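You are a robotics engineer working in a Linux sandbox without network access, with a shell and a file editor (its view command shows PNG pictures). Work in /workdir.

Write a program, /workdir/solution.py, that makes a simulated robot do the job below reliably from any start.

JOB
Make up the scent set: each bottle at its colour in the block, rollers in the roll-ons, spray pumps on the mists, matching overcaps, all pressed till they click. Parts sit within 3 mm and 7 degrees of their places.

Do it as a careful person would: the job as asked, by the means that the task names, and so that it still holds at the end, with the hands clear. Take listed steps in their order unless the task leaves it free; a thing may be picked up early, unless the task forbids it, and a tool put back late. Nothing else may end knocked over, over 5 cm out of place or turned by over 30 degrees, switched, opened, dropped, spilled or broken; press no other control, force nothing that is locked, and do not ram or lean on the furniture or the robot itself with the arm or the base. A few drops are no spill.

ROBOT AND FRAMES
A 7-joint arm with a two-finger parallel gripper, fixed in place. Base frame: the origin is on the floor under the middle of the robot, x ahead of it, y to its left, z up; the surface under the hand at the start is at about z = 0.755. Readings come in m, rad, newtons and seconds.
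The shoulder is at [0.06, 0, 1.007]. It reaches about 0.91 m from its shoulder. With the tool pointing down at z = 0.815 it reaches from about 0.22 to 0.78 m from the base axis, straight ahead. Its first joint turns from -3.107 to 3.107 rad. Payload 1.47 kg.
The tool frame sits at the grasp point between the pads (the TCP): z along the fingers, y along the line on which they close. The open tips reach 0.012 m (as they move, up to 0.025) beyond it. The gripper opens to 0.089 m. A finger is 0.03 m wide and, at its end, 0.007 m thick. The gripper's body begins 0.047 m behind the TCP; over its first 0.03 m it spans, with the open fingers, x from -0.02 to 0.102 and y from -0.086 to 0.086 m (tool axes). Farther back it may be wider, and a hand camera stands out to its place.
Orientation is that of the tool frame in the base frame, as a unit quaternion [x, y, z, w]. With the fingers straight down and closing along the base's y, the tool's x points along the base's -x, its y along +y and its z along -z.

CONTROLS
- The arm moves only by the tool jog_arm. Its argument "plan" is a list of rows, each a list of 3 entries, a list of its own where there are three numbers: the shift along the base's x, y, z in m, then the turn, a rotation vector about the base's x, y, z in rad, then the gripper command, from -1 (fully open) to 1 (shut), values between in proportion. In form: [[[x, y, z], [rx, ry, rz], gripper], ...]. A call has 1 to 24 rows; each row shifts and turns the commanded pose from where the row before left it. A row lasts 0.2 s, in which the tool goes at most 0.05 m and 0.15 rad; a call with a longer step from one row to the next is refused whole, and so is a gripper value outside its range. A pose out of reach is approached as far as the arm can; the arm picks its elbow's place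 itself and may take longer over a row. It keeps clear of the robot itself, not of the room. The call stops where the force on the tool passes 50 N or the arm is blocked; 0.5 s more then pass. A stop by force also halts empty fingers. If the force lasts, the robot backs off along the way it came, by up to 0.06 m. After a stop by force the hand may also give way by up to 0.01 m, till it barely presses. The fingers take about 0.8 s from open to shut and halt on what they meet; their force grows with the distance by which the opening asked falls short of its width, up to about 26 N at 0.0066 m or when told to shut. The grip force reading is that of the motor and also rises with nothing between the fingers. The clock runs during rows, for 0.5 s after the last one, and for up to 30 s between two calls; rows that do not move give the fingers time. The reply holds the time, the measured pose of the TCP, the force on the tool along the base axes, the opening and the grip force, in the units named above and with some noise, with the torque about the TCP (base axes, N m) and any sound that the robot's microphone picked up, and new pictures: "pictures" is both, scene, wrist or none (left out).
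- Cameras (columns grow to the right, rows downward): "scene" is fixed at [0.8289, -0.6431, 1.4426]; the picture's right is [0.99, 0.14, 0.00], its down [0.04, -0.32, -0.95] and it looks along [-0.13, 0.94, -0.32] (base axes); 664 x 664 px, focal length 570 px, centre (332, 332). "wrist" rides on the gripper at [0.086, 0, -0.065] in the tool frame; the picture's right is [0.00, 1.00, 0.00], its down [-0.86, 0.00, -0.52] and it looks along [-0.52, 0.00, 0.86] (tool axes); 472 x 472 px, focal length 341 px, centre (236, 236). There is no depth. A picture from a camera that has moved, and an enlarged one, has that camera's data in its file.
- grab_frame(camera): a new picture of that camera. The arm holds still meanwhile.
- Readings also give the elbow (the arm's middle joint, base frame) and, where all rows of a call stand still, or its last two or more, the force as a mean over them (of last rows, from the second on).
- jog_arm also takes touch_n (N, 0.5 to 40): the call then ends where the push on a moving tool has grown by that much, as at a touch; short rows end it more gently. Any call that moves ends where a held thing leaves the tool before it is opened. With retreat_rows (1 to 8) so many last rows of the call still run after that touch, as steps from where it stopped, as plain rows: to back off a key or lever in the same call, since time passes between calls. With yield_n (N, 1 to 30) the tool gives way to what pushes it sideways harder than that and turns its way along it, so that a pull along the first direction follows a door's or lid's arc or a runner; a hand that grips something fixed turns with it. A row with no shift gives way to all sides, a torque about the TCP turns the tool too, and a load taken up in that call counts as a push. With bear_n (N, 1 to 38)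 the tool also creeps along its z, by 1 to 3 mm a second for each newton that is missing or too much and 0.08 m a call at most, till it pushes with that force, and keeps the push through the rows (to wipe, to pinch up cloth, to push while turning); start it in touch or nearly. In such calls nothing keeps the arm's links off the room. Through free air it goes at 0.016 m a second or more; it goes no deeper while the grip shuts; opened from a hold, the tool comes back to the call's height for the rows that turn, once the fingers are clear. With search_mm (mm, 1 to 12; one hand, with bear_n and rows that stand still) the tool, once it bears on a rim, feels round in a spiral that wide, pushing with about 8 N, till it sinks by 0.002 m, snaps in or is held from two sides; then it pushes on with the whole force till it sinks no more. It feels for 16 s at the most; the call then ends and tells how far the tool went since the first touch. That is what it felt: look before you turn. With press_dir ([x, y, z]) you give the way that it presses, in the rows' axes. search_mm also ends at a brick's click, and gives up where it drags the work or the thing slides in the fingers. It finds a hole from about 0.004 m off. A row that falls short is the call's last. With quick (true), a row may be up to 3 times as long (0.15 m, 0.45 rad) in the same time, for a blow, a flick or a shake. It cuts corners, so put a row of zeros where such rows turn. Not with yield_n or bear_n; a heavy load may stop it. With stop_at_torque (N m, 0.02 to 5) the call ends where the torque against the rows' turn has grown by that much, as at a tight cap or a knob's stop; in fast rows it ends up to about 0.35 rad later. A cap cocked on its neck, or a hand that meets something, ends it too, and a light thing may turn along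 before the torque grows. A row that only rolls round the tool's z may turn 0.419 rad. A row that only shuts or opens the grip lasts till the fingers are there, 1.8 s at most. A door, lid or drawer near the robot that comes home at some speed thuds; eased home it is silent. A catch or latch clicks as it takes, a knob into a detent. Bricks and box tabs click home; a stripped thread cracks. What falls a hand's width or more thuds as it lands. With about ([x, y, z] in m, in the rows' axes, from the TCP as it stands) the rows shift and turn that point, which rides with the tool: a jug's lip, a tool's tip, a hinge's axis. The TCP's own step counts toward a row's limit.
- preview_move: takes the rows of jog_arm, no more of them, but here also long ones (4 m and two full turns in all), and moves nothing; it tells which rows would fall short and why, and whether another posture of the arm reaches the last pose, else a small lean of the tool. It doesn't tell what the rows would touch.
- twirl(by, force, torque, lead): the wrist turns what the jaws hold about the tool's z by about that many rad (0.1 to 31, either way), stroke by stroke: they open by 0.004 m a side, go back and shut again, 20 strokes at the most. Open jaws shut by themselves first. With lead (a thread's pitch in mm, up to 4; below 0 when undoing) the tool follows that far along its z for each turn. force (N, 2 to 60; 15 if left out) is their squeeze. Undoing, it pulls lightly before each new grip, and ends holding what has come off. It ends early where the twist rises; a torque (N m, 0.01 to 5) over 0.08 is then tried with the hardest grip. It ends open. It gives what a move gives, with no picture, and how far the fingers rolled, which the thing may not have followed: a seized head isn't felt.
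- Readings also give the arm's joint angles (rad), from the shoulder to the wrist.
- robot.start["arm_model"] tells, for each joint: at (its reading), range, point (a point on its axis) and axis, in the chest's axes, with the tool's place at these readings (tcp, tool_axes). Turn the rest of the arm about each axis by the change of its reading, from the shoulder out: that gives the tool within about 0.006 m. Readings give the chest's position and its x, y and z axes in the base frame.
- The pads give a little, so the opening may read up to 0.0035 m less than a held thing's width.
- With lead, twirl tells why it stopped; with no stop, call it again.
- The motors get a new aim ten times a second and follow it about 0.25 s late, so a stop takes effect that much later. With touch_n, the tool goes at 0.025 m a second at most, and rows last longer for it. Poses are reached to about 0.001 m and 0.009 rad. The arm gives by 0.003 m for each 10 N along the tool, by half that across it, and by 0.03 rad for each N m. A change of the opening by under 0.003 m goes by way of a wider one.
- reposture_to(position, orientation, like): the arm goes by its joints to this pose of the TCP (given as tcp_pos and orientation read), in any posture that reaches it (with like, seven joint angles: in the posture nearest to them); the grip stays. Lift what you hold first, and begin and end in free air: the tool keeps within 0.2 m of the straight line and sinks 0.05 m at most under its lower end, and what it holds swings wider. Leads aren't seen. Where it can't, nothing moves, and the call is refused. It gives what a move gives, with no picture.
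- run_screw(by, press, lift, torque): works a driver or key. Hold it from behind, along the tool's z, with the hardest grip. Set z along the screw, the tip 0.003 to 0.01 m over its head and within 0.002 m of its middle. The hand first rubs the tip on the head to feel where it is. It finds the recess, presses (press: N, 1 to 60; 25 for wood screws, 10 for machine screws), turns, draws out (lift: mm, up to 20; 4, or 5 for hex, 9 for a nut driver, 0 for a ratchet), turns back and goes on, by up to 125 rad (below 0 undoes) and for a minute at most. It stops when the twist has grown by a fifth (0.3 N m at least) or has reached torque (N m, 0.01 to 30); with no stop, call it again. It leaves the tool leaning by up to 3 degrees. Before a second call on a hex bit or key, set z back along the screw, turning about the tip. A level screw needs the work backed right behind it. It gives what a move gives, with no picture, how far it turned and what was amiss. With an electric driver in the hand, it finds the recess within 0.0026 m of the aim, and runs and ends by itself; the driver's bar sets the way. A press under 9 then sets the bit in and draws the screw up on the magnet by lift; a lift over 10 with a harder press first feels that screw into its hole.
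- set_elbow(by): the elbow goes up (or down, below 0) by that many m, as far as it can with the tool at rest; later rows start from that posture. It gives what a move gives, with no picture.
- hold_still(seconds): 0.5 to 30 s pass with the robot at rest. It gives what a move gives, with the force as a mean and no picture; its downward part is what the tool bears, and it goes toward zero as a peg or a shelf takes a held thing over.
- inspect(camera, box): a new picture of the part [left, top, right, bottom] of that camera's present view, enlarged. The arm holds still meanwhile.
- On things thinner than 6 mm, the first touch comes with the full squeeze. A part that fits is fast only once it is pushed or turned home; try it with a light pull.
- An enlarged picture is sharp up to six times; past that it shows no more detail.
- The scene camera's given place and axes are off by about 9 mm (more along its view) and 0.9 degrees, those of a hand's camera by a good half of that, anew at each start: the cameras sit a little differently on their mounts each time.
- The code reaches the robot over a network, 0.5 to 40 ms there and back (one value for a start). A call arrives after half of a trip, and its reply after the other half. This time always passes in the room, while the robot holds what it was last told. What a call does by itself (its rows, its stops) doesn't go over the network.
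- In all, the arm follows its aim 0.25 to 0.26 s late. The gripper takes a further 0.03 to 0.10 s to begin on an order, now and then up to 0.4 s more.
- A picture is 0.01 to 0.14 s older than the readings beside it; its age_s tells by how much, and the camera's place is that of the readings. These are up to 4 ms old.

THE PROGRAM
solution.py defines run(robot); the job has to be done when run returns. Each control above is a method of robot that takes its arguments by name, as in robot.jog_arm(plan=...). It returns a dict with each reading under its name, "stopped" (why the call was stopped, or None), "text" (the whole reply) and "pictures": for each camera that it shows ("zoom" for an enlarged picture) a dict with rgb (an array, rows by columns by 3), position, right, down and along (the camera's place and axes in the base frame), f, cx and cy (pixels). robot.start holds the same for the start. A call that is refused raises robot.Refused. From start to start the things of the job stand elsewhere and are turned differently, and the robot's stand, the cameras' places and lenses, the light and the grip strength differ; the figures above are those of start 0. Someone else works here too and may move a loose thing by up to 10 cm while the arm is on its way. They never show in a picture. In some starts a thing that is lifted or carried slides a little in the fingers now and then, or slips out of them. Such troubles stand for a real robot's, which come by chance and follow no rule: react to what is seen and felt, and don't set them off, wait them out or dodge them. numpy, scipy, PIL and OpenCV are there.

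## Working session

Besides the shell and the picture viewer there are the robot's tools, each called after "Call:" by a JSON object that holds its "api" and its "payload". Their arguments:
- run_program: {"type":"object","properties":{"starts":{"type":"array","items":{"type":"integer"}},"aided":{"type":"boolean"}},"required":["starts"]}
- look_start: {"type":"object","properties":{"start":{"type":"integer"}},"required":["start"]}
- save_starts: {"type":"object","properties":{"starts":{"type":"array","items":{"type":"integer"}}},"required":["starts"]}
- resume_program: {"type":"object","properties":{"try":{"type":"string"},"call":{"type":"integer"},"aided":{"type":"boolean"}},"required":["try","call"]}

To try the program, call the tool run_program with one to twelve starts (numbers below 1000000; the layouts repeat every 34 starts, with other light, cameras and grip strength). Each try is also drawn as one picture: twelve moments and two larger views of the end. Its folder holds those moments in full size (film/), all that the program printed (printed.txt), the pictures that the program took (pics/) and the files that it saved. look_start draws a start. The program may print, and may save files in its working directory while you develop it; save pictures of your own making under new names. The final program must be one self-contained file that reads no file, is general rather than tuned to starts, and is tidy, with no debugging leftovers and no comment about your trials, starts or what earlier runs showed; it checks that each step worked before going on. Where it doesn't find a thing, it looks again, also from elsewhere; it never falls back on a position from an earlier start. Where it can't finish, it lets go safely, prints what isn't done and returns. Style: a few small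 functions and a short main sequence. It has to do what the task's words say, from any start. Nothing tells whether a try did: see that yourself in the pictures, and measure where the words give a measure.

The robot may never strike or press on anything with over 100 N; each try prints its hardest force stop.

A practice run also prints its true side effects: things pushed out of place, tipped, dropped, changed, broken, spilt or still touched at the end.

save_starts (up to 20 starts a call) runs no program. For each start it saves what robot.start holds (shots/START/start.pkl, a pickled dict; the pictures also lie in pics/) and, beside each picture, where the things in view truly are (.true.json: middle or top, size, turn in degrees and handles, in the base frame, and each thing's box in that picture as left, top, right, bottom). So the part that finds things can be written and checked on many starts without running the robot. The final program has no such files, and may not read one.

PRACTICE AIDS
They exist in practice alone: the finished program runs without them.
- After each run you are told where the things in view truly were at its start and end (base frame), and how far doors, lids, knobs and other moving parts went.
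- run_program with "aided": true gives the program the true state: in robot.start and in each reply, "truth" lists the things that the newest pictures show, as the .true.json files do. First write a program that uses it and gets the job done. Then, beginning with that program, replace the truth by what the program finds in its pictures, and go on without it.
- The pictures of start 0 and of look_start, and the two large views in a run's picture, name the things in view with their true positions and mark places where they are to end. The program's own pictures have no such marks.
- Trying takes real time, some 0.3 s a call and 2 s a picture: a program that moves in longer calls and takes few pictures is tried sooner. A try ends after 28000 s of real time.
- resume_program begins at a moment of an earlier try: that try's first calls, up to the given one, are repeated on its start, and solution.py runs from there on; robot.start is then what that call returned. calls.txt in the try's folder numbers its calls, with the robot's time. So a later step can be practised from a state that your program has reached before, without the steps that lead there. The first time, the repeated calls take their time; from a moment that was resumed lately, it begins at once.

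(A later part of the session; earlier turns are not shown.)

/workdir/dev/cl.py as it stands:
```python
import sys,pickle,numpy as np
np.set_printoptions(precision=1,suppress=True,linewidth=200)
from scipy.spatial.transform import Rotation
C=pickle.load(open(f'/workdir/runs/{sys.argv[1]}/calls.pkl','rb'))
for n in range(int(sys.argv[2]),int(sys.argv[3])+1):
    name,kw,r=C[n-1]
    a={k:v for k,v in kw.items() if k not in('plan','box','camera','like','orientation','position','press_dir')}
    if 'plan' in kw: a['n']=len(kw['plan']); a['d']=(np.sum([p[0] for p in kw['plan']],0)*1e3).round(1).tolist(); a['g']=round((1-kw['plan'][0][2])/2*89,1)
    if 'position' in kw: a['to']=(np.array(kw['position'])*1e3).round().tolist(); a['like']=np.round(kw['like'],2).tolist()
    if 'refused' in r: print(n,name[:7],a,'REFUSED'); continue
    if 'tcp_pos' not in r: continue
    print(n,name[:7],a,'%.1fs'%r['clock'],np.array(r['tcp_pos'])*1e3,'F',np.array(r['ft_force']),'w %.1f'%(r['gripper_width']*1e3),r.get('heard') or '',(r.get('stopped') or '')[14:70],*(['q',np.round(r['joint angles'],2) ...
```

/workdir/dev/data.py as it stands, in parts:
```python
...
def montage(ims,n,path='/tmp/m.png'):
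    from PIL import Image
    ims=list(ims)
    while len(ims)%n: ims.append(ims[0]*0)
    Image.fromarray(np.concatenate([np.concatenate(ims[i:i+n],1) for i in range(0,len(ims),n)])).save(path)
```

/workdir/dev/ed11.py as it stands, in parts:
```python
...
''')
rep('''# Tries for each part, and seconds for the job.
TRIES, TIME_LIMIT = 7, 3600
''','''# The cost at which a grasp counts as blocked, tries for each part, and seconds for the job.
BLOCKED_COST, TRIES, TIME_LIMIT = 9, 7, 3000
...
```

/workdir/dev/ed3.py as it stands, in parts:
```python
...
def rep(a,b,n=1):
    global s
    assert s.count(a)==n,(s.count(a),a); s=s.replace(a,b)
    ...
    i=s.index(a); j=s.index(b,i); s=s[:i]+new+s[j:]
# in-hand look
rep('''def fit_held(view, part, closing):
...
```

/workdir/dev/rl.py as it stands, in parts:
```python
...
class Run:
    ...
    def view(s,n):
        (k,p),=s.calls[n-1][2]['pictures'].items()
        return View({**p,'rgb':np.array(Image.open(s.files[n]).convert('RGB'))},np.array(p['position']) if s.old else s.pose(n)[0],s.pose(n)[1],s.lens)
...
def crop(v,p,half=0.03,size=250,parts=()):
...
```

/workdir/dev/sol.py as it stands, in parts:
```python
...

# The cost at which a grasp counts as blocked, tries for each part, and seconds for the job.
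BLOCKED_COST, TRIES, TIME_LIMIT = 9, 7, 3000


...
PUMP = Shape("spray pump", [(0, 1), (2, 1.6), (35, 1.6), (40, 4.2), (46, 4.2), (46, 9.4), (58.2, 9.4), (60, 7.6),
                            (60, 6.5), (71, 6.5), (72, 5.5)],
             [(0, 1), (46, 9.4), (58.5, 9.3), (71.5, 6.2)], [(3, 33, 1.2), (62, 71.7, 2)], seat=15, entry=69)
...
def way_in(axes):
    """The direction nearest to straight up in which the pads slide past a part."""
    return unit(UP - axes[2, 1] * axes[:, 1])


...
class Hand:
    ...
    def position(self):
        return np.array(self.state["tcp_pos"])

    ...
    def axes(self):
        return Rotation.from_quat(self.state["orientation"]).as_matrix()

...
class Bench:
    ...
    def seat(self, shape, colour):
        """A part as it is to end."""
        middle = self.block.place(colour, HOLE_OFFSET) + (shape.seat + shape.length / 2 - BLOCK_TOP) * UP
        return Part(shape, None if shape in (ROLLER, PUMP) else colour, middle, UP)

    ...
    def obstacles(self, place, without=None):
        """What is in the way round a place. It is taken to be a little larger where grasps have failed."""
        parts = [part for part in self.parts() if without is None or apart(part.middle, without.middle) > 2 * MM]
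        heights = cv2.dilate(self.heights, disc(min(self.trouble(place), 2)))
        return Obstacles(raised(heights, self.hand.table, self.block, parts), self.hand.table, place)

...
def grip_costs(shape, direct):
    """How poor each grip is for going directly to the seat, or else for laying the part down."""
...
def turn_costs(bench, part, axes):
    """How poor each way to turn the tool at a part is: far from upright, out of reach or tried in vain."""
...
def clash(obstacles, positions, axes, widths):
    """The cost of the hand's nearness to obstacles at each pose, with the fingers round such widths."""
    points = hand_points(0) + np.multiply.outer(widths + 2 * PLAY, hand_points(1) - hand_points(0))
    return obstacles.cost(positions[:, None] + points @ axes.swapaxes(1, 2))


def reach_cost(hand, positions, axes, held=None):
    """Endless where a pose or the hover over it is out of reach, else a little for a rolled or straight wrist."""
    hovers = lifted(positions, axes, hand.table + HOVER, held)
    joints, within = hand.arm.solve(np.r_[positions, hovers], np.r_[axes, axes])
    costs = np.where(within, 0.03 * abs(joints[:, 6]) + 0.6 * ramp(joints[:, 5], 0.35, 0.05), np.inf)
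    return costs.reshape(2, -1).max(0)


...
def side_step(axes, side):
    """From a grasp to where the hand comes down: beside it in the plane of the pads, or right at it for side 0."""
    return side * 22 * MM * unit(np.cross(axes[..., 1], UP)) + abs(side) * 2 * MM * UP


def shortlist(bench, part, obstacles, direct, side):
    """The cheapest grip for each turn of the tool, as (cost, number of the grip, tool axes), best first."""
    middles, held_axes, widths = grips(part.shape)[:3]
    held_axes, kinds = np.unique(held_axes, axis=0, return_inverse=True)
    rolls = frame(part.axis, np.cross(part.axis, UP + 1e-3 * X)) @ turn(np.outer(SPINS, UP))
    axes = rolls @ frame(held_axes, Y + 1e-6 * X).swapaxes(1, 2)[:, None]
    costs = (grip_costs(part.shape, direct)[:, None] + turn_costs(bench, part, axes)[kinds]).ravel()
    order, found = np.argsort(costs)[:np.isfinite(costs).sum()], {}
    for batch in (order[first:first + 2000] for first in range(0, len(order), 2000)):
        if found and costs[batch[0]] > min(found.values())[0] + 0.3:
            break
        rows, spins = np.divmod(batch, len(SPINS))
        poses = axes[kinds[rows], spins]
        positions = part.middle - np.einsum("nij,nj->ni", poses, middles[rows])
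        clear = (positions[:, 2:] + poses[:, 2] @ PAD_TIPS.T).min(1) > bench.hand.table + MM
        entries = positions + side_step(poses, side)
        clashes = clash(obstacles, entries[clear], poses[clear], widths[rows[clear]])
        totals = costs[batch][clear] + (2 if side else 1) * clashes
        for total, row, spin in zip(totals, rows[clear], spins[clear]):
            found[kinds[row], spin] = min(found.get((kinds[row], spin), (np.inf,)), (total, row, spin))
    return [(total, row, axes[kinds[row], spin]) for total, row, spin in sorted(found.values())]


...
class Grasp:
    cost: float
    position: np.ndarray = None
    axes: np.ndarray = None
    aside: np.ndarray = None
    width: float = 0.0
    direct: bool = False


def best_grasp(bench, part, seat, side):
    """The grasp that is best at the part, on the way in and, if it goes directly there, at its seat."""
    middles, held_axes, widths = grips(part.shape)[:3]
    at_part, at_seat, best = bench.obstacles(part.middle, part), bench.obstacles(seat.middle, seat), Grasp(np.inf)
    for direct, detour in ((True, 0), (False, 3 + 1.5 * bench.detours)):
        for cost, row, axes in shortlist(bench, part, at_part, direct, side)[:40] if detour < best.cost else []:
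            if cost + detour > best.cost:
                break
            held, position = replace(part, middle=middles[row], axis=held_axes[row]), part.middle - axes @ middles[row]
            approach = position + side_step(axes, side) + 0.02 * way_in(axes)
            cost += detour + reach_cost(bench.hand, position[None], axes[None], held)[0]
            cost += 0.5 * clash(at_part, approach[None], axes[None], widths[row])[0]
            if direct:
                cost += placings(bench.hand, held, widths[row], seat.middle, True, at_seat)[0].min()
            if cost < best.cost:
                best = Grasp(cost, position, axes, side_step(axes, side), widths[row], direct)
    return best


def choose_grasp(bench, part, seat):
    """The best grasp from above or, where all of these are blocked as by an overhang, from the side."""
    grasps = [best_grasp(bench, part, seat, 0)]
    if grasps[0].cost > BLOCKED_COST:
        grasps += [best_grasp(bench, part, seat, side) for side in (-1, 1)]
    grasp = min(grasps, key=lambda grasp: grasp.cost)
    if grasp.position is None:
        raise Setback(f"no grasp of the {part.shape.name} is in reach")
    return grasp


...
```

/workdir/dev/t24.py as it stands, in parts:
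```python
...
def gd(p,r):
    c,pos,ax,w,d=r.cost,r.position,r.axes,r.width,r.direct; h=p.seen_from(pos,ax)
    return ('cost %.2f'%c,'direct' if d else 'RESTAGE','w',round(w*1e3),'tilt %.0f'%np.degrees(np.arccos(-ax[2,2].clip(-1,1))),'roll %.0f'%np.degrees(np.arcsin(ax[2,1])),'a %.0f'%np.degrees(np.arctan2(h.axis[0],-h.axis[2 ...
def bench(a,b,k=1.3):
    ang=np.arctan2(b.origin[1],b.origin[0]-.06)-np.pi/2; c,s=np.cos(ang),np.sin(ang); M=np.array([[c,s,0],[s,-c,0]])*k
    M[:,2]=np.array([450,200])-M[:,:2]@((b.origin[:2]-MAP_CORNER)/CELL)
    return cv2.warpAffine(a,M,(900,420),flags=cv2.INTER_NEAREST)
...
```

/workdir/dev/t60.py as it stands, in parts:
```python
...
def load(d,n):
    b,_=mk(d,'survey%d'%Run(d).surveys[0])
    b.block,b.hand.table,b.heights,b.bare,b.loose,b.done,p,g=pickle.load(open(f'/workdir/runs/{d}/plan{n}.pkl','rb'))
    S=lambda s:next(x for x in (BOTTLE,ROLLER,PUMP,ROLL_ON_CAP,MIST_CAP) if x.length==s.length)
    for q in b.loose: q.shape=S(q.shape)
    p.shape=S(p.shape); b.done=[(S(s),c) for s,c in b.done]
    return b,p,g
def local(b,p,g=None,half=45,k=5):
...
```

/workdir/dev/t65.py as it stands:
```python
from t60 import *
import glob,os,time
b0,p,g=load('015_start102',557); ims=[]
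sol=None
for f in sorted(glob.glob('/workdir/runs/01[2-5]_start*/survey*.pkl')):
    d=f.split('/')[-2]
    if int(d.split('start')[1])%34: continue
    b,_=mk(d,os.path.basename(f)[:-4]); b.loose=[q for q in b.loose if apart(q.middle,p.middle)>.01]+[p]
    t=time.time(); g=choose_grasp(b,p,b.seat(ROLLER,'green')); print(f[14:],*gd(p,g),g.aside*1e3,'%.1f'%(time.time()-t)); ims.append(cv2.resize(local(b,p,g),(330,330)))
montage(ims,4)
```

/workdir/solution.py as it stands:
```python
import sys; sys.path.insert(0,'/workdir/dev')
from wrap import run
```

```bash
cd /workdir/dev; for s in 136 170 157 159; do echo == $s; python lg.py 016_start$s | cut -c1-170 | head -16; done; grep -n SIDE ../runs/016_*/log.txt | cut -c1-220
```

```text
== 136
575 GRASP roller [716.5 279.1 761.7] ax 87 sc 0.65 cost 5.66 RESTAGE SIDEw 23 tilt 15 roll 3 a -108 [-3. 0. 22.] t 6.5
578 inplace1 0.40 roller [716.5 279.1 761.7] ax 87 sc 0.65 ~roller d[-0.5 0.1 -0.3] tilt 90
606 fit [716.5 279.1 761.7] -> roller [716.5 279.5 762.1] ax 89 sc 0.68 6 ~roller d[-0.5 0.5 0.1] tilt 90
611 {t3} | 1: T | F [-0.3 0.1 1.4] z 784.0
624 fit [716.5 279.5 762.1] -> roller [716.6 279.4 762.2] ax 87 sc 0.69 3 ~roller d[-0.4 0.4 0.2] tilt 90
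624 SETBACK met something on the way
== 170
567 GRASP roller [716.8 278.5 762.8] ax 91 sc 0.62 cost 7.67 direct w 14 tilt 46 roll -0 a -45 [-7. 0. 24.5] t 1.4
570 inplace1 0.53 roller [716.8 278.5 762.8] ax 91 sc 0.62 ~roller d[-0.2 -0.5 0.8] tilt 90
572 {t3} | 5: T | F [1.3 -0.5 1.5] z 795.9
585 fit [716.8 278.5 762.8] -> roller [708.2 277.9 763. ] ax 88 sc 0.64 3 ~roller d[0.2 -1.1 1. ] tilt 90
585 SETBACK met something on the way
== 157
345 GRASP bottle pink [309.1 696.3 767.1] ax 92 sc 0.77 cost 3.73 RESTAGE w 24 tilt 16 roll -15 a 98 [19. 0. 24.5] t 1.0
352 {t3} | 1: T | F [0.7 0.7 2.3] z 792.4
365 fit [309.1 696.3 767.1] -> bottle pink [308.4 697.1 766.7] ax 91 sc 0.75 3 ~pink bottle d[0.4 0.1 -0.3] tilt 91
365 SETBACK met something on the way
== 159
622 GRASP overca yellow [658.4 166.2 780.5] ax 0 sc 0.94 cost 0.06 direct w 25 tilt 0 roll 0 a 0 [0. 0. 9.5] t 3.2
632 {} | 15: the held thing left the tool; the command | F [-1.5 1.8 0.2] z 885.5
632 SETBACK the part slipped out of the fingers
751 fit [508. 315. 776.2] -> overca yellow [501.3 321.1 776.1] ax 89 sc 0.95 3 ~yellow overcap d[0.3 0.1 0.1] tilt 89
751 SURVEY cpu 22 table 754.2 1 loose; missing []
../runs/016_start136/log.txt:92:[575 745s] GRASP roller None [716.5 279.1 761.7] ax 87 sc 0.65 cost 5.66 RESTAGE SIDEw 23 tilt 15 roll 3 a -108 [-3.  0. 22.] t 6.5
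../runs/016_start136/log.txt:100:[627 822s] GRASP roller None [716.6 279.4 762.2] ax 87 sc 0.69 cost 7.81 RESTAGE SIDEw 23 tilt 15 roll 3 a 71 [-0.  0. 22.] t 6.1
../runs/016_start170/log.txt:95:[588 752s] GRASP roller None [708.2 277.9 763. ] ax 88 sc 0.64 cost 4.78 RESTAGE SIDEw 23 tilt 15 roll 2 a -55 [-3.  0. 21.] t 5.3
```

```bash
cd /workdir/dev; python cl.py 016_start136 607 636 | grep -v "hold_still\|repostu\|inspect" | cut -c1-220; python lg.py 016_start136 627 660 | cut -c1-150; cat > t67.py <<'E'
from t60 import *
ims=[]
for d,ns in (('016_start136',(575,627)),('016_start170',(567,588))):
    for n in ns:
        b,p,g=load(d,n); ims.append(cv2.resize(local(b,p,g),(330,330)))
r=Run('016_start136'); p=[735,279,770]
ims+=[crop(r.view(n),p,.06,330) for n in (578,630) if n in r.files]
r=Run('016_start170')
ims+=[crop(r.view(n),p,.06,330) for n in (570,591) if n in r.files]
montage(ims,4)
E
OMP_NUM_THREADS=1 python t67.py
```

```text
608 jog_arm {'n': 4, 'd': [-0.1, -0.4, -49.6], 'g': 89.0} 793.9s [691.8 280.7 890.5] F [ 0.4 -0.8  0.7] w 88.9  
609 jog_arm {'n': 1, 'd': [0.0, 0.0, 0.0], 'g': 30.0} 795.3s [691.7 280.6 890.3] F [ 0.1  0.7 -0.4] w 29.9  
610 jog_arm {'touch_n': 3, 'n': 5, 'd': [0.0, -1.3, -104.6], 'g': 30.0} 800.0s [691.8 278.9 784.9] F [ 0.2  0.4 -0.3] w 29.9  
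611 jog_arm {'touch_n': 3, 'n': 1, 'd': [21.9, 1.2, -1.2], 'g': 30.0} 801.6s [707.9 279.1 784. ] F [-0.3  0.1  1.4] w 29.9   1: the force on the tool changed by as much as was aske
612 jog_arm {'n': 1, 'd': [0.0, 0.0, 0.0], 'g': 33.4} 802.8s [707.8 279.1 783.9] F [-0.5 -0.1 -0.5] w 33.7  
613 jog_arm {'n': 4, 'd': [-0.0, 1.2, 25.0], 'g': 33.4} 804.2s [707.6 280.3 808.6] F [ 0.8 -0.5 -0.5] w 33.7  
614 jog_arm {'n': 6, 'd': [0.0, 0.0, 131.1], 'g': 33.4} 806.0s [708.1 280.1 941. ] F [-0.1  0.2  0. ] w 33.7  
615 jog_arm {'n': 1, 'd': [0.0, 0.0, 0.0], 'g': 89.0} 807.3s [708.4 280.  940.2] F [ 0.3 -0.3 -0.5] w 88.8  
617 hold_st {'seconds': 0.5} 810.4s [705.7 236.6 941.3] F [0.6 0.8 1.1] w 88.8  
620 hold_st {'seconds': 0.5} 814.1s [724.5 282.8 939.2] F [-0.6  1.4  0.4] w 88.8  
623 hold_st {'seconds': 0.5} 817.7s [678.  300.8 941.8] F [-0.1  0.4 -0.9] w 88.8  
626 hold_st {'seconds': 0.5} 822.2s [306.1 373.2 957.5] F [0.6 0.2 0. ] w 88.8  
629 jog_arm {'n': 4, 'd': [-0.3, -1.4, -49.8], 'g': 89.0} 832.7s [688.4 279.6 889.4] F [-0.5  0.1 -0.4] w 88.8  
631 jog_arm {'n': 1, 'd': [0.0, 0.0, 0.0], 'g': 30.0} 834.1s [688.3 280.  889.6] F [1.1 0.3 0.3] w 30.2  
632 jog_arm {'touch_n': 3, 'n': 4, 'd': [0.5, 0.7, -79.2], 'g': 30.0} 837.8s [689.  280.  810.7] F [-0.2  0.2 -0.9] w 30.2  
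633 jog_arm {'touch_n': 3, 'n': 2, 'd': [-0.1, -0.7, -25.2], 'g': 30.0} 839.5s [688.5 280.1 786.2] F [ 0.1  0.4 -0.2] w 30.2  
634 jog_arm {'touch_n': 3, 'n': 1, 'd': [22.3, 0.3, -2.7], 'g': 30.0} 841.0s [710.4 280.1 784.1] F [-0.3  0.6  0.3] w 30.2  
635 jog_arm {'n': 1, 'd': [0.0, 0.0, 0.0], 'g': 0.0} 841.9s [710.4 280.6 784.1] F [0.1 2.3 2.1] w 23.7  
636 jog_arm {'n': 6, 'd': [-22.0, -1.1, 2.0], 'g': 0.0} 843.8s [688.7 279.8 785.2] F [ 0.5 -0.7 -0.4] w 23.7  
627 block [365.7 446.7 781.9] -39.57
627 GRASP roller [716.6 279.4 762.2] ax 87 sc 0.69 cost 7.81 RESTAGE SIDEw 23 tilt 15 roll 3 a 71 [-0. 0. 22.] t 6.1
630 inplace1 0.69 roller [716.6 279.4 762.2] ax 87 sc 0.69 ~roller d[-0.4 0.4 0.2] tilt 90
637 picked w 23.7
641 {t3} | 5: T | F [-1. -0.4 1.7] z 784.8
654 fit [299.2 387.5 762.1] -> roller [296.5 384.7 761.8] ax 90 sc 0.67 3 ~roller d[0.5 -0.3 -0.2] tilt 90
654 LAID DOWN
657 block [365.8 447. 781.9] -39.53
657 GRASP roller [296.5 384.7 761.8] ax 90 sc 0.67 cost 2.43 direct w 14 tilt 53 roll -0 a -37 [-10. 0. 23.5] t 0.7
660 inplace1 0.60 roller [296.5 384.7 761.8] ax 90 sc 0.67 ~roller d[0.5 -0.3 -0.2] tilt 90
```

View /tmp/m.png

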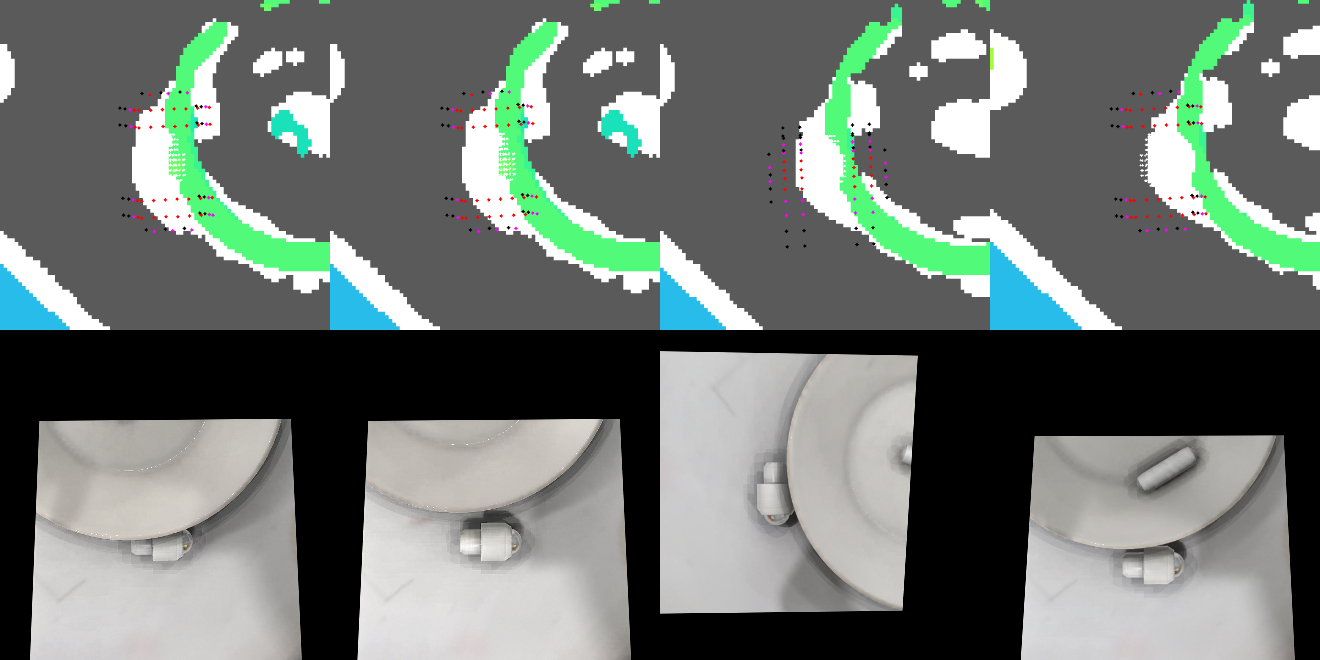

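```bash
cd /workdir/dev; cp sol.py sol_v7.py; cat > ed12.py <<'E'
exec(open('ed3.py').read().split('# in-hand look')[0])
rep('''    costs = (grip_costs(part.shape, direct)[:, None] + turn_costs(bench, part, axes)[kinds]).ravel()
''','''    costs = grip_costs(part.shape, direct)[:, None] + turn_costs(bench, part, axes)[kinds]
    costs[(widths < 2 * part.shape.radii.max()) & (side != 0)] = np.inf
    costs = costs.ravel()
''')
rep('''            approach = position + side_step(axes, side) + 0.02 * way_in(axes)
            cost += detour + reach_cost(bench.hand, position[None], axes[None], held)[0]
            cost += 0.5 * clash(at_part, approach[None], axes[None], widths[row])[0]
''','''            path = np.array([position + side_step(axes, side) + 0.02 * way_in(axes), position])
            above, there = clash(at_part, path, axes[None], widths[row])
            cost += detour + reach_cost(bench.hand, position[None], axes[None], held)[0]
            cost += 0.5 * above + 0.25 * there * abs(side)
''')
rep('''widths[row], direct)
    return best''','''widths[row], direct, there > 3)
    return best''')
rep('''    direct: bool = False
''','''    direct: bool = False
    blocked: bool = True
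''')
rep('''    """The best grasp from above or, where all of these are blocked as by an overhang, from the side."""''',
'''    """The best grasp from above or, where that one is blocked as by an overhang, from the side."""''')
rep('''    if grasps[0].cost > BLOCKED_COST:''','''    if grasps[0].blocked:''')
rep('''# The cost at which a grasp counts as blocked, tries for each part, and seconds for the job.
BLOCKED_COST, TRIES, TIME_LIMIT = 9, 7, 3000
''','''# Tries for each part, and seconds for the job.
TRIES, TIME_LIMIT = 7, 3000
''')
open('sol.py','w').write(s)
E
python ed12.py; cat > t68.py <<'E'
from t60 import *
import glob,os,sys,time
for f in sorted(glob.glob('/workdir/runs/01[3-6]_*/plan*.pkl'))[int(sys.argv[1])::2]:
    d=f.split('/')[-2]; n=int(f.split('plan')[-1][:-4]); b,p,g=load(d,n)
    c=clash(b.obstacles(p.middle,p),g.position[None],g.axes[None],g.width)[0]
    if c<2.5: continue
    L=open(f'/workdir/runs/{d}/log.txt').read().split(f'[{n} ')[-1].split('GRASP')
    res='FAIL' if 'SETBACK the fingers' in L[1] else 'ok'
    col=p.colour or ('blue' if p.shape is PUMP else 'pink')
    h=choose_grasp(b,p,b.seat(p.shape,col))
    print(d[9:],n,p.shape.name[:6],'clash %.1f'%c,res,'old %.2f w%.0f |'%(g.cost,g.width*1e3),*gd(p,h),'SIDE'*bool(h.aside.any()),flush=True)
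E
(OMP_NUM_THREADS=1 timeout 550 python t68.py 0 > /tmp/a0 2>&1 &  OMP_NUM_THREADS=1 timeout 550 python t68.py 1 > /tmp/a1 2>&1; wait); cat /tmp/a0 /tmp/a1 | sort;  OMP_NUM_THREADS=1 python t65.py
```

```text
102 557 roller clash 8.0 FAIL old 11.32 w14 | cost 7.85 RESTAGE w 23 tilt 15 roll 3 a -45 [-0.  0. 22.] SIDE
102 579 roller clash 8.1 FAIL old 12.64 w14 | cost 7.62 RESTAGE w 23 tilt 15 roll 1 a -56 [ 0.  0. 22.] SIDE
102 600 roller clash 8.2 ok old 13.99 w14 | cost 7.63 RESTAGE w 23 tilt 15 roll 1 a -89 [-0.  0. 22.] SIDE
114 532 spray  clash 7.9 FAIL old 10.63 w19 | cost 3.60 RESTAGE w 3 tilt 0 roll -0 a 90 [17.  -0.  16.5] 
114 555 spray  clash 7.9 FAIL old 12.12 w19 | cost 3.60 RESTAGE w 3 tilt 0 roll -0 a 90 [17.   0.  16.5] 
114 577 spray  clash 7.8 FAIL old 13.62 w19 | cost 3.60 RESTAGE w 3 tilt 0 roll -0 a 90 [17.   0.  16.5] 
114 601 spray  clash 7.9 FAIL old 15.12 w19 | cost 3.60 RESTAGE w 3 tilt 0 roll -0 a 90 [17.   0.  16.5] 
114 625 spray  clash 7.8 FAIL old 16.61 w19 | cost 3.60 RESTAGE w 3 tilt 0 roll -0 a 90 [17.   0.  16.5] 
114 648 spray  clash 7.8 FAIL old 18.11 w19 | cost 3.60 RESTAGE w 3 tilt 0 roll -0 a 90 [17.   0.  16.5] 
118 565 spray  clash 3.5 ok old 8.32 w3 | cost 8.32 RESTAGE w 3 tilt 17 roll 15 a 82 [30.   0.  17.5] 
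136 575 roller clash 8.3 FAIL old 5.66 w23 | cost 7.74 RESTAGE w 23 tilt 15 roll 3 a -108 [-3.  0. 22.] SIDE
136 627 roller clash 8.3 ok old 7.81 w23 | cost 7.93 RESTAGE w 23 tilt 15 roll 3 a 71 [-0.  0. 22.] SIDE
170 567 roller clash 3.5 FAIL old 7.67 w14 | cost 6.80 RESTAGE w 23 tilt 15 roll -1 a 159 [ 0.  0. 22.] SIDE
170 588 roller clash 8.2 ok old 4.78 w23 | cost 6.82 RESTAGE w 23 tilt 15 roll 2 a -55 [-3.  0. 21.] SIDE
012_start34/survey272.pkl cost 7.74 RESTAGE w 23 tilt 15 roll 3 a -45 [-3. -0. 22.] [-22.   -0.9   2. ] 10.5
012_start34/survey611.pkl cost 7.74 RESTAGE w 23 tilt 15 roll 3 a -45 [-3. -0. 22.] [-22.   -0.9   2. ] 10.7
014_start68/survey1028.pkl cost 7.84 RESTAGE w 23 tilt 15 roll 3 a -45 [-0.  0. 22.] [-22.   -0.9   2. ] 7.2
014_start68/survey363.pkl cost 7.84 RESTAGE w 23 tilt 15 roll 3 a -45 [-0.  0. 22.] [-22.   -0.9   2. ] 6.1
014_start68/survey776.pkl cost 7.84 RESTAGE w 23 tilt 15 roll 3 a -45 [-0.  0. 22.] [-22.   -0.9   2. ] 6.4
015_start102/survey399.pkl cost 7.85 RESTAGE w 23 tilt 15 roll 3 a -45 [-0.  0. 22.] [-22.   -0.9   2. ] 7.1
015_start102/survey858.pkl cost 6.22 RESTAGE w 14 tilt 15 roll 15 a -90 [15.   0.  24.5] [0. 0. 0.] 1.5
```

```bash
cd /workdir/dev; sed -i 's/0.25 \* there \* abs(side)/0.1 * there * abs(side)/' sol.py; OMP_NUM_THREADS=1 python t51.py | tail -2; sed -n '/^def side_step/,$p' sol.py; awk 'length>120{print NR": "$0}' sol.py
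```

```text
roller carry 4.3s True [ 0.   0.  14.3]
spray pump carry 4.9s True [ 0.  0. 61.]
def side_step(axes, side):
    """From a grasp to where the hand comes down: beside it in the plane of the pads, or right at it for side 0."""
    return side * 22 * MM * unit(np.cross(axes[..., 1], UP)) + abs(side) * 2 * MM * UP


def shortlist(bench, part, obstacles, direct, side):
    """The cheapest grip for each turn of the tool, as (cost, number of the grip, tool axes), best first."""
    middles, held_axes, widths = grips(part.shape)[:3]
    held_axes, kinds = np.unique(held_axes, axis=0, return_inverse=True)
    rolls = frame(part.axis, np.cross(part.axis, UP + 1e-3 * X)) @ turn(np.outer(SPINS, UP))
    axes = rolls @ frame(held_axes, Y + 1e-6 * X).swapaxes(1, 2)[:, None]
    costs = grip_costs(part.shape, direct)[:, None] + turn_costs(bench, part, axes)[kinds]
    costs[(widths < 2 * part.shape.radii.max()) & (side != 0)] = np.inf
    costs = costs.ravel()
    order, found = np.argsort(costs)[:np.isfinite(costs).sum()], {}
    for batch in (order[first:first + 2000] for first in range(0, len(order), 2000)):
        if found and costs[batch[0]] > min(found.values())[0] + 0.3:
            break
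        rows, spins = np.divmod(batch, len(SPINS))
        poses = axes[kinds[rows], spins]
        positions = part.middle - np.einsum("nij,nj->ni", poses, middles[rows])
        clear = (positions[:, 2:] + poses[:, 2] @ PAD_TIPS.T).min(1) > bench.hand.table + MM
        entries = positions + side_step(poses, side)
        clashes = clash(obstacles, entries[clear], poses[clear], widths[rows[clear]])
        totals = costs[batch][clear] + (2 if side else 1) * clashes
        for total, row, spin in zip(totals, rows[clear], spins[clear]):
            found[kinds[row], spin] = min(found.get((kinds[row], spin), (np.inf,)), (total, row, spin))
    return [(total, row, axes[kinds[row], spin]) for total, row, spin in sorted(found.values())]


@dataclass
class Grasp:
    cost: float
    position: np.ndarray = None
    axes: np.ndarray = None
    aside: np.ndarray = None
    width: float = 0.0
    direct: bool = False
    blocked: bool = True


def best_grasp(bench, part, seat, side):
    """The grasp that is best at the part, on the way in and, if it goes directly there, at its seat."""
    middles, held_axes, widths = grips(part.shape)[:3]
    at_part, at_seat, best = bench.obstacles(part.middle, part), bench.obstacles(seat.middle, seat), Grasp(np.inf)
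    for direct, detour in ((True, 0), (False, 3 + 1.5 * bench.detours)):
        for cost, row, axes in shortlist(bench, part, at_part, direct, side)[:40] if detour < best.cost else []:
            if cost + detour > best.cost:
                break
            held, position = replace(part, middle=middles[row], axis=held_axes[row]), part.middle - axes @ middles[row]
            path = np.array([position + side_step(axes, side) + 0.02 * way_in(axes), position])
            above, there = clash(at_part, path, axes[None], widths[row])
            cost += detour + reach_cost(bench.hand, position[None], axes[None], held)[0]
            cost += 0.5 * above + 0.1 * there * abs(side)
            if direct:
                cost += placings(bench.hand, held, widths[row], seat.middle, True, at_seat)[0].min()
            if cost < best.cost:
                best = Grasp(cost, position, axes, side_step(axes, side), widths[row], direct, there > 3)
    return best


def choose_grasp(bench, part, seat):
    """The best grasp from above or, where that one is blocked as by an overhang, from the side."""
    grasps = [best_grasp(bench, part, seat, 0)]
    if grasps[0].blocked:
        grasps += [best_grasp(bench, part, seat, side) for side in (-1, 1)]
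    grasp = min(grasps, key=lambda grasp: grasp.cost)
    if grasp.position is None:
        raise Setback(f"no grasp of the {part.shape.name} is in reach")
    return grasp


# ---------------------------------------------------------------- the job

def measure_again(bench, part):
    """Replaces a part by what a close look at its place shows."""
    if part in bench.loose:
        bench.loose.remove(part)
    for sides, least in ((3, LEAST_SCORE), (6, LEAST_SCORE - 0.05)):
        again = bench.inspect(part.middle, part.colour, sides)
        if again.shape is part.shape and bench.wants(again, least):
            bench.loose.append(again)
            return again
        if again.score < DOUBTFUL_SCORE - 0.05:
            break
    raise Loss(f"the {part.shape.name} is no longer where it was")


def pick(bench, part, grasp):
    """Checks that the part is still there, grips it and draws it clear."""
    hand, approach = bench.hand, grasp.position + grasp.aside + 0.025 * way_in(grasp.axes)
    hand.go_over(approach, grasp.axes)
    if fit_in_place([hand.close_up(part.middle, 0.05)], part) < 0.7 * part.score:
        again = measure_again(bench, part)
        if np.linalg.norm(again.middle - part.middle) > 1.5 * MM or again.axis @ part.axis < 0.99:
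            raise (Loss if apart(again.middle, part.middle) > 0.02 else Setback)(f"the {part.shape.name} has moved")
        part = again
        hand.go_over(approach, grasp.axes)
    hand.grip(grasp.width + 2 * PLAY)
    path = [approach] if abs(grasp.axes[2, 1]) > 0.05 else []
    path += [grasp.position + grasp.aside] if grasp.aside.any() else []
    arrived = all(hand.feel(stop, grasp.axes) for stop in [*path, grasp.position])
    held = part.seen_from(hand.position, hand.axes)
    if not arrived or abs(hand.grip(0) - grasp.width + 0.5 * MM) > 2 * MM:
        bench.mishaps.append((part.middle, grasp.axes))
        hand.let_go(grasp.width)
        measure_again(bench, part)
        raise Setback("the fingers did not close on the part" if arrived else "the fingers met something on the way")
    bench.loose.remove(part)
    hand.take(held, grasp.aside)


def lay_down(bench):
    """Puts the held part on a free spot, turned so that it is easy to grip again, and measures it there."""
    hand = bench.hand
    hand.rise(HOVER)
    hand.check_hold(6 * MM)
    held = hand.held
    upright = held.axis[2] < -0.8 and held.shape is not PUMP
    for _ in range(3):
        spot = bench.free_spot()
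        middle, obstacles = spot + held.shape.depth(UP if upright else X) * UP, bench.obstacles(spot)
        costs, positions, axes = placings(hand, held, hand.held_width, middle, upright, obstacles)
        if not upright:
            slanted = (replace(held, middle=0.035 * UP, axis=unit([side, 0, -1])) for side in (-1, 1))
            costs += np.min([placings(hand, next_hold, 0.025, middle, False, obstacles)[0] for next_hold in slanted], 0)
        hand.go_over(positions[costs.argmin()], axes[costs.argmin()])
        if not hand.feel(positions[costs.argmin()] - 0.012 * UP):
            part = hand.carried()
            hand.let_go(hand.held_width)
            measure_again(bench, part)
            return
        bench.bare &= cv2.circle(np.ones_like(bench.bare, np.uint8), cells(spot), 25, 0, -1) > 0
    raise Setback("no place to lay the part down was found")


def bring(bench, job):
    """Carries the held part over its seat."""
    hand, seat = bench.hand, bench.seat(*job)
    obstacles = bench.obstacles(seat.middle, seat)
    costs, positions, axes = placings(hand, hand.held, hand.held_width, seat.middle, True, obstacles)
    hand.go_over(positions[costs.argmin()], axes[costs.argmin()])


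def insert(hand, seat):
    """Lowers the held part into its host and presses it home. Returns whether it is there.

    The part may sit some millimetres higher or lower in the fingers than it is thought to.
    """
    axes = Rotation.align_vectors(UP, hand.carried().axis)[0].as_matrix() @ hand.axes
    position, depth = seat.middle - axes @ hand.held.middle, seat.shape.entry - seat.shape.seat
    hand.clicked = False
    def short_by(low, high):
        return not hand.clicked and low < hand.position[2] - position[2] < high
    outside = min(0.6 * depth, 10 * MM), depth + 10 * MM
    hand.feel(position + (depth + 7 * MM) * UP, axes)
    for force in (3, 8, 8):
        if short_by(*outside):
            hand.feel(position - 7 * MM * UP, axes, force)
    if short_by(*outside):
        hand.press(8 if seat.shape is BOTTLE else 18, search_mm=4)
    if seat.shape is BOTTLE:
        return short_by(-6 * MM, 10 * MM)
    for force in (18, 30):
        if short_by(-6 * MM, 10 * MM):
            hand.press(force)
    return hand.clicked or short_by(-6 * MM, 3 * MM)


def fit_part(bench, job):
    """Seats the held part and lets go of it, checking by depth, click and a look that it is home."""
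    hand, shape = bench.hand, job[0]
    for least_slide in (6 * MM, 2 * MM, np.inf):
        bring(bench, job)
        if not bench.block.unmoved(hand.look()):
            bench.locate_block()
            bring(bench, job)
        hand.check_hold(least_slide)
        if insert(hand, bench.seat(*job)):
            part, clicked = hand.carried(), hand.clicked
            hand.let_go(hand.held_width)
            if (clicked or shape is BOTTLE) and bench.shows(job):
                bench.done.append(job)
                return
            bench.loose.append(replace(part, score=LEAST_SCORE))
            raise Setback(f"the {shape.name} did not go home")
        bench.locate_block()
    raise Setback(f"the {shape.name} did not go in")


def do_one(bench, jobs):
    """Does one of the jobs, with the part that has been tried least and lies highest."""
    pairs = [(part, job) for part, job in product(bench.loose, jobs)
             if part.shape is job[0] and part.colour in (None, job[1])]
    if not pairs:
        bench.tries.update(jobs * 3)
        raise Loss(f"no {jobs[0][0].name} was found")
    part, job = min(pairs, key=lambda pair: (bench.trouble(pair[0].middle), -pair[0].middle[2], bench.tries[pair[1]]))
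    bench.tries[job] += 1
    bench.locate_block()
    grasp = choose_grasp(bench, part, bench.seat(*job))
    pick(bench, part, grasp)
    bench.detours += 1
    if grasp.direct:
        fit_part(bench, job)
        bench.detours = 0


def report(bench):
    if not bench.jobs:
        print("Not done: the block was not found.")
    for shape, colour in bench.jobs:
        if (shape, colour) not in bench.done:
            print(f"Not done: the {shape.name} at the {colour} place.")


def run(robot):
    hand = Hand(robot)
    bench = Bench(hand)
    for _ in range(70):
        try:
            if hand.held:
                lay_down(bench)
            elif hand.state["clock"] > TIME_LIMIT or bench.jobs and not bench.next_jobs():
                break
            elif bench.stale:
                hand.clear()
                bench.survey()
            else:
                do_one(bench, bench.next_jobs())
        except Setback as setback:
            print(f"Setback: {setback}.")
            bench.stale |= isinstance(setback, Loss)
    with suppress(Setback):
        hand.clear()
    report(bench)
```

```bash
cd /workdir; cp solution.py dev/wrapper_solution.py; cp dev/sol.py solution.py; cp dev/sol.py dev/sol_v8.py; python -c "import ast;ast.parse(open('solution.py').read())"; grep -n "open(\|pickle\|truth" solution.py
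```

```text
(no output)
```

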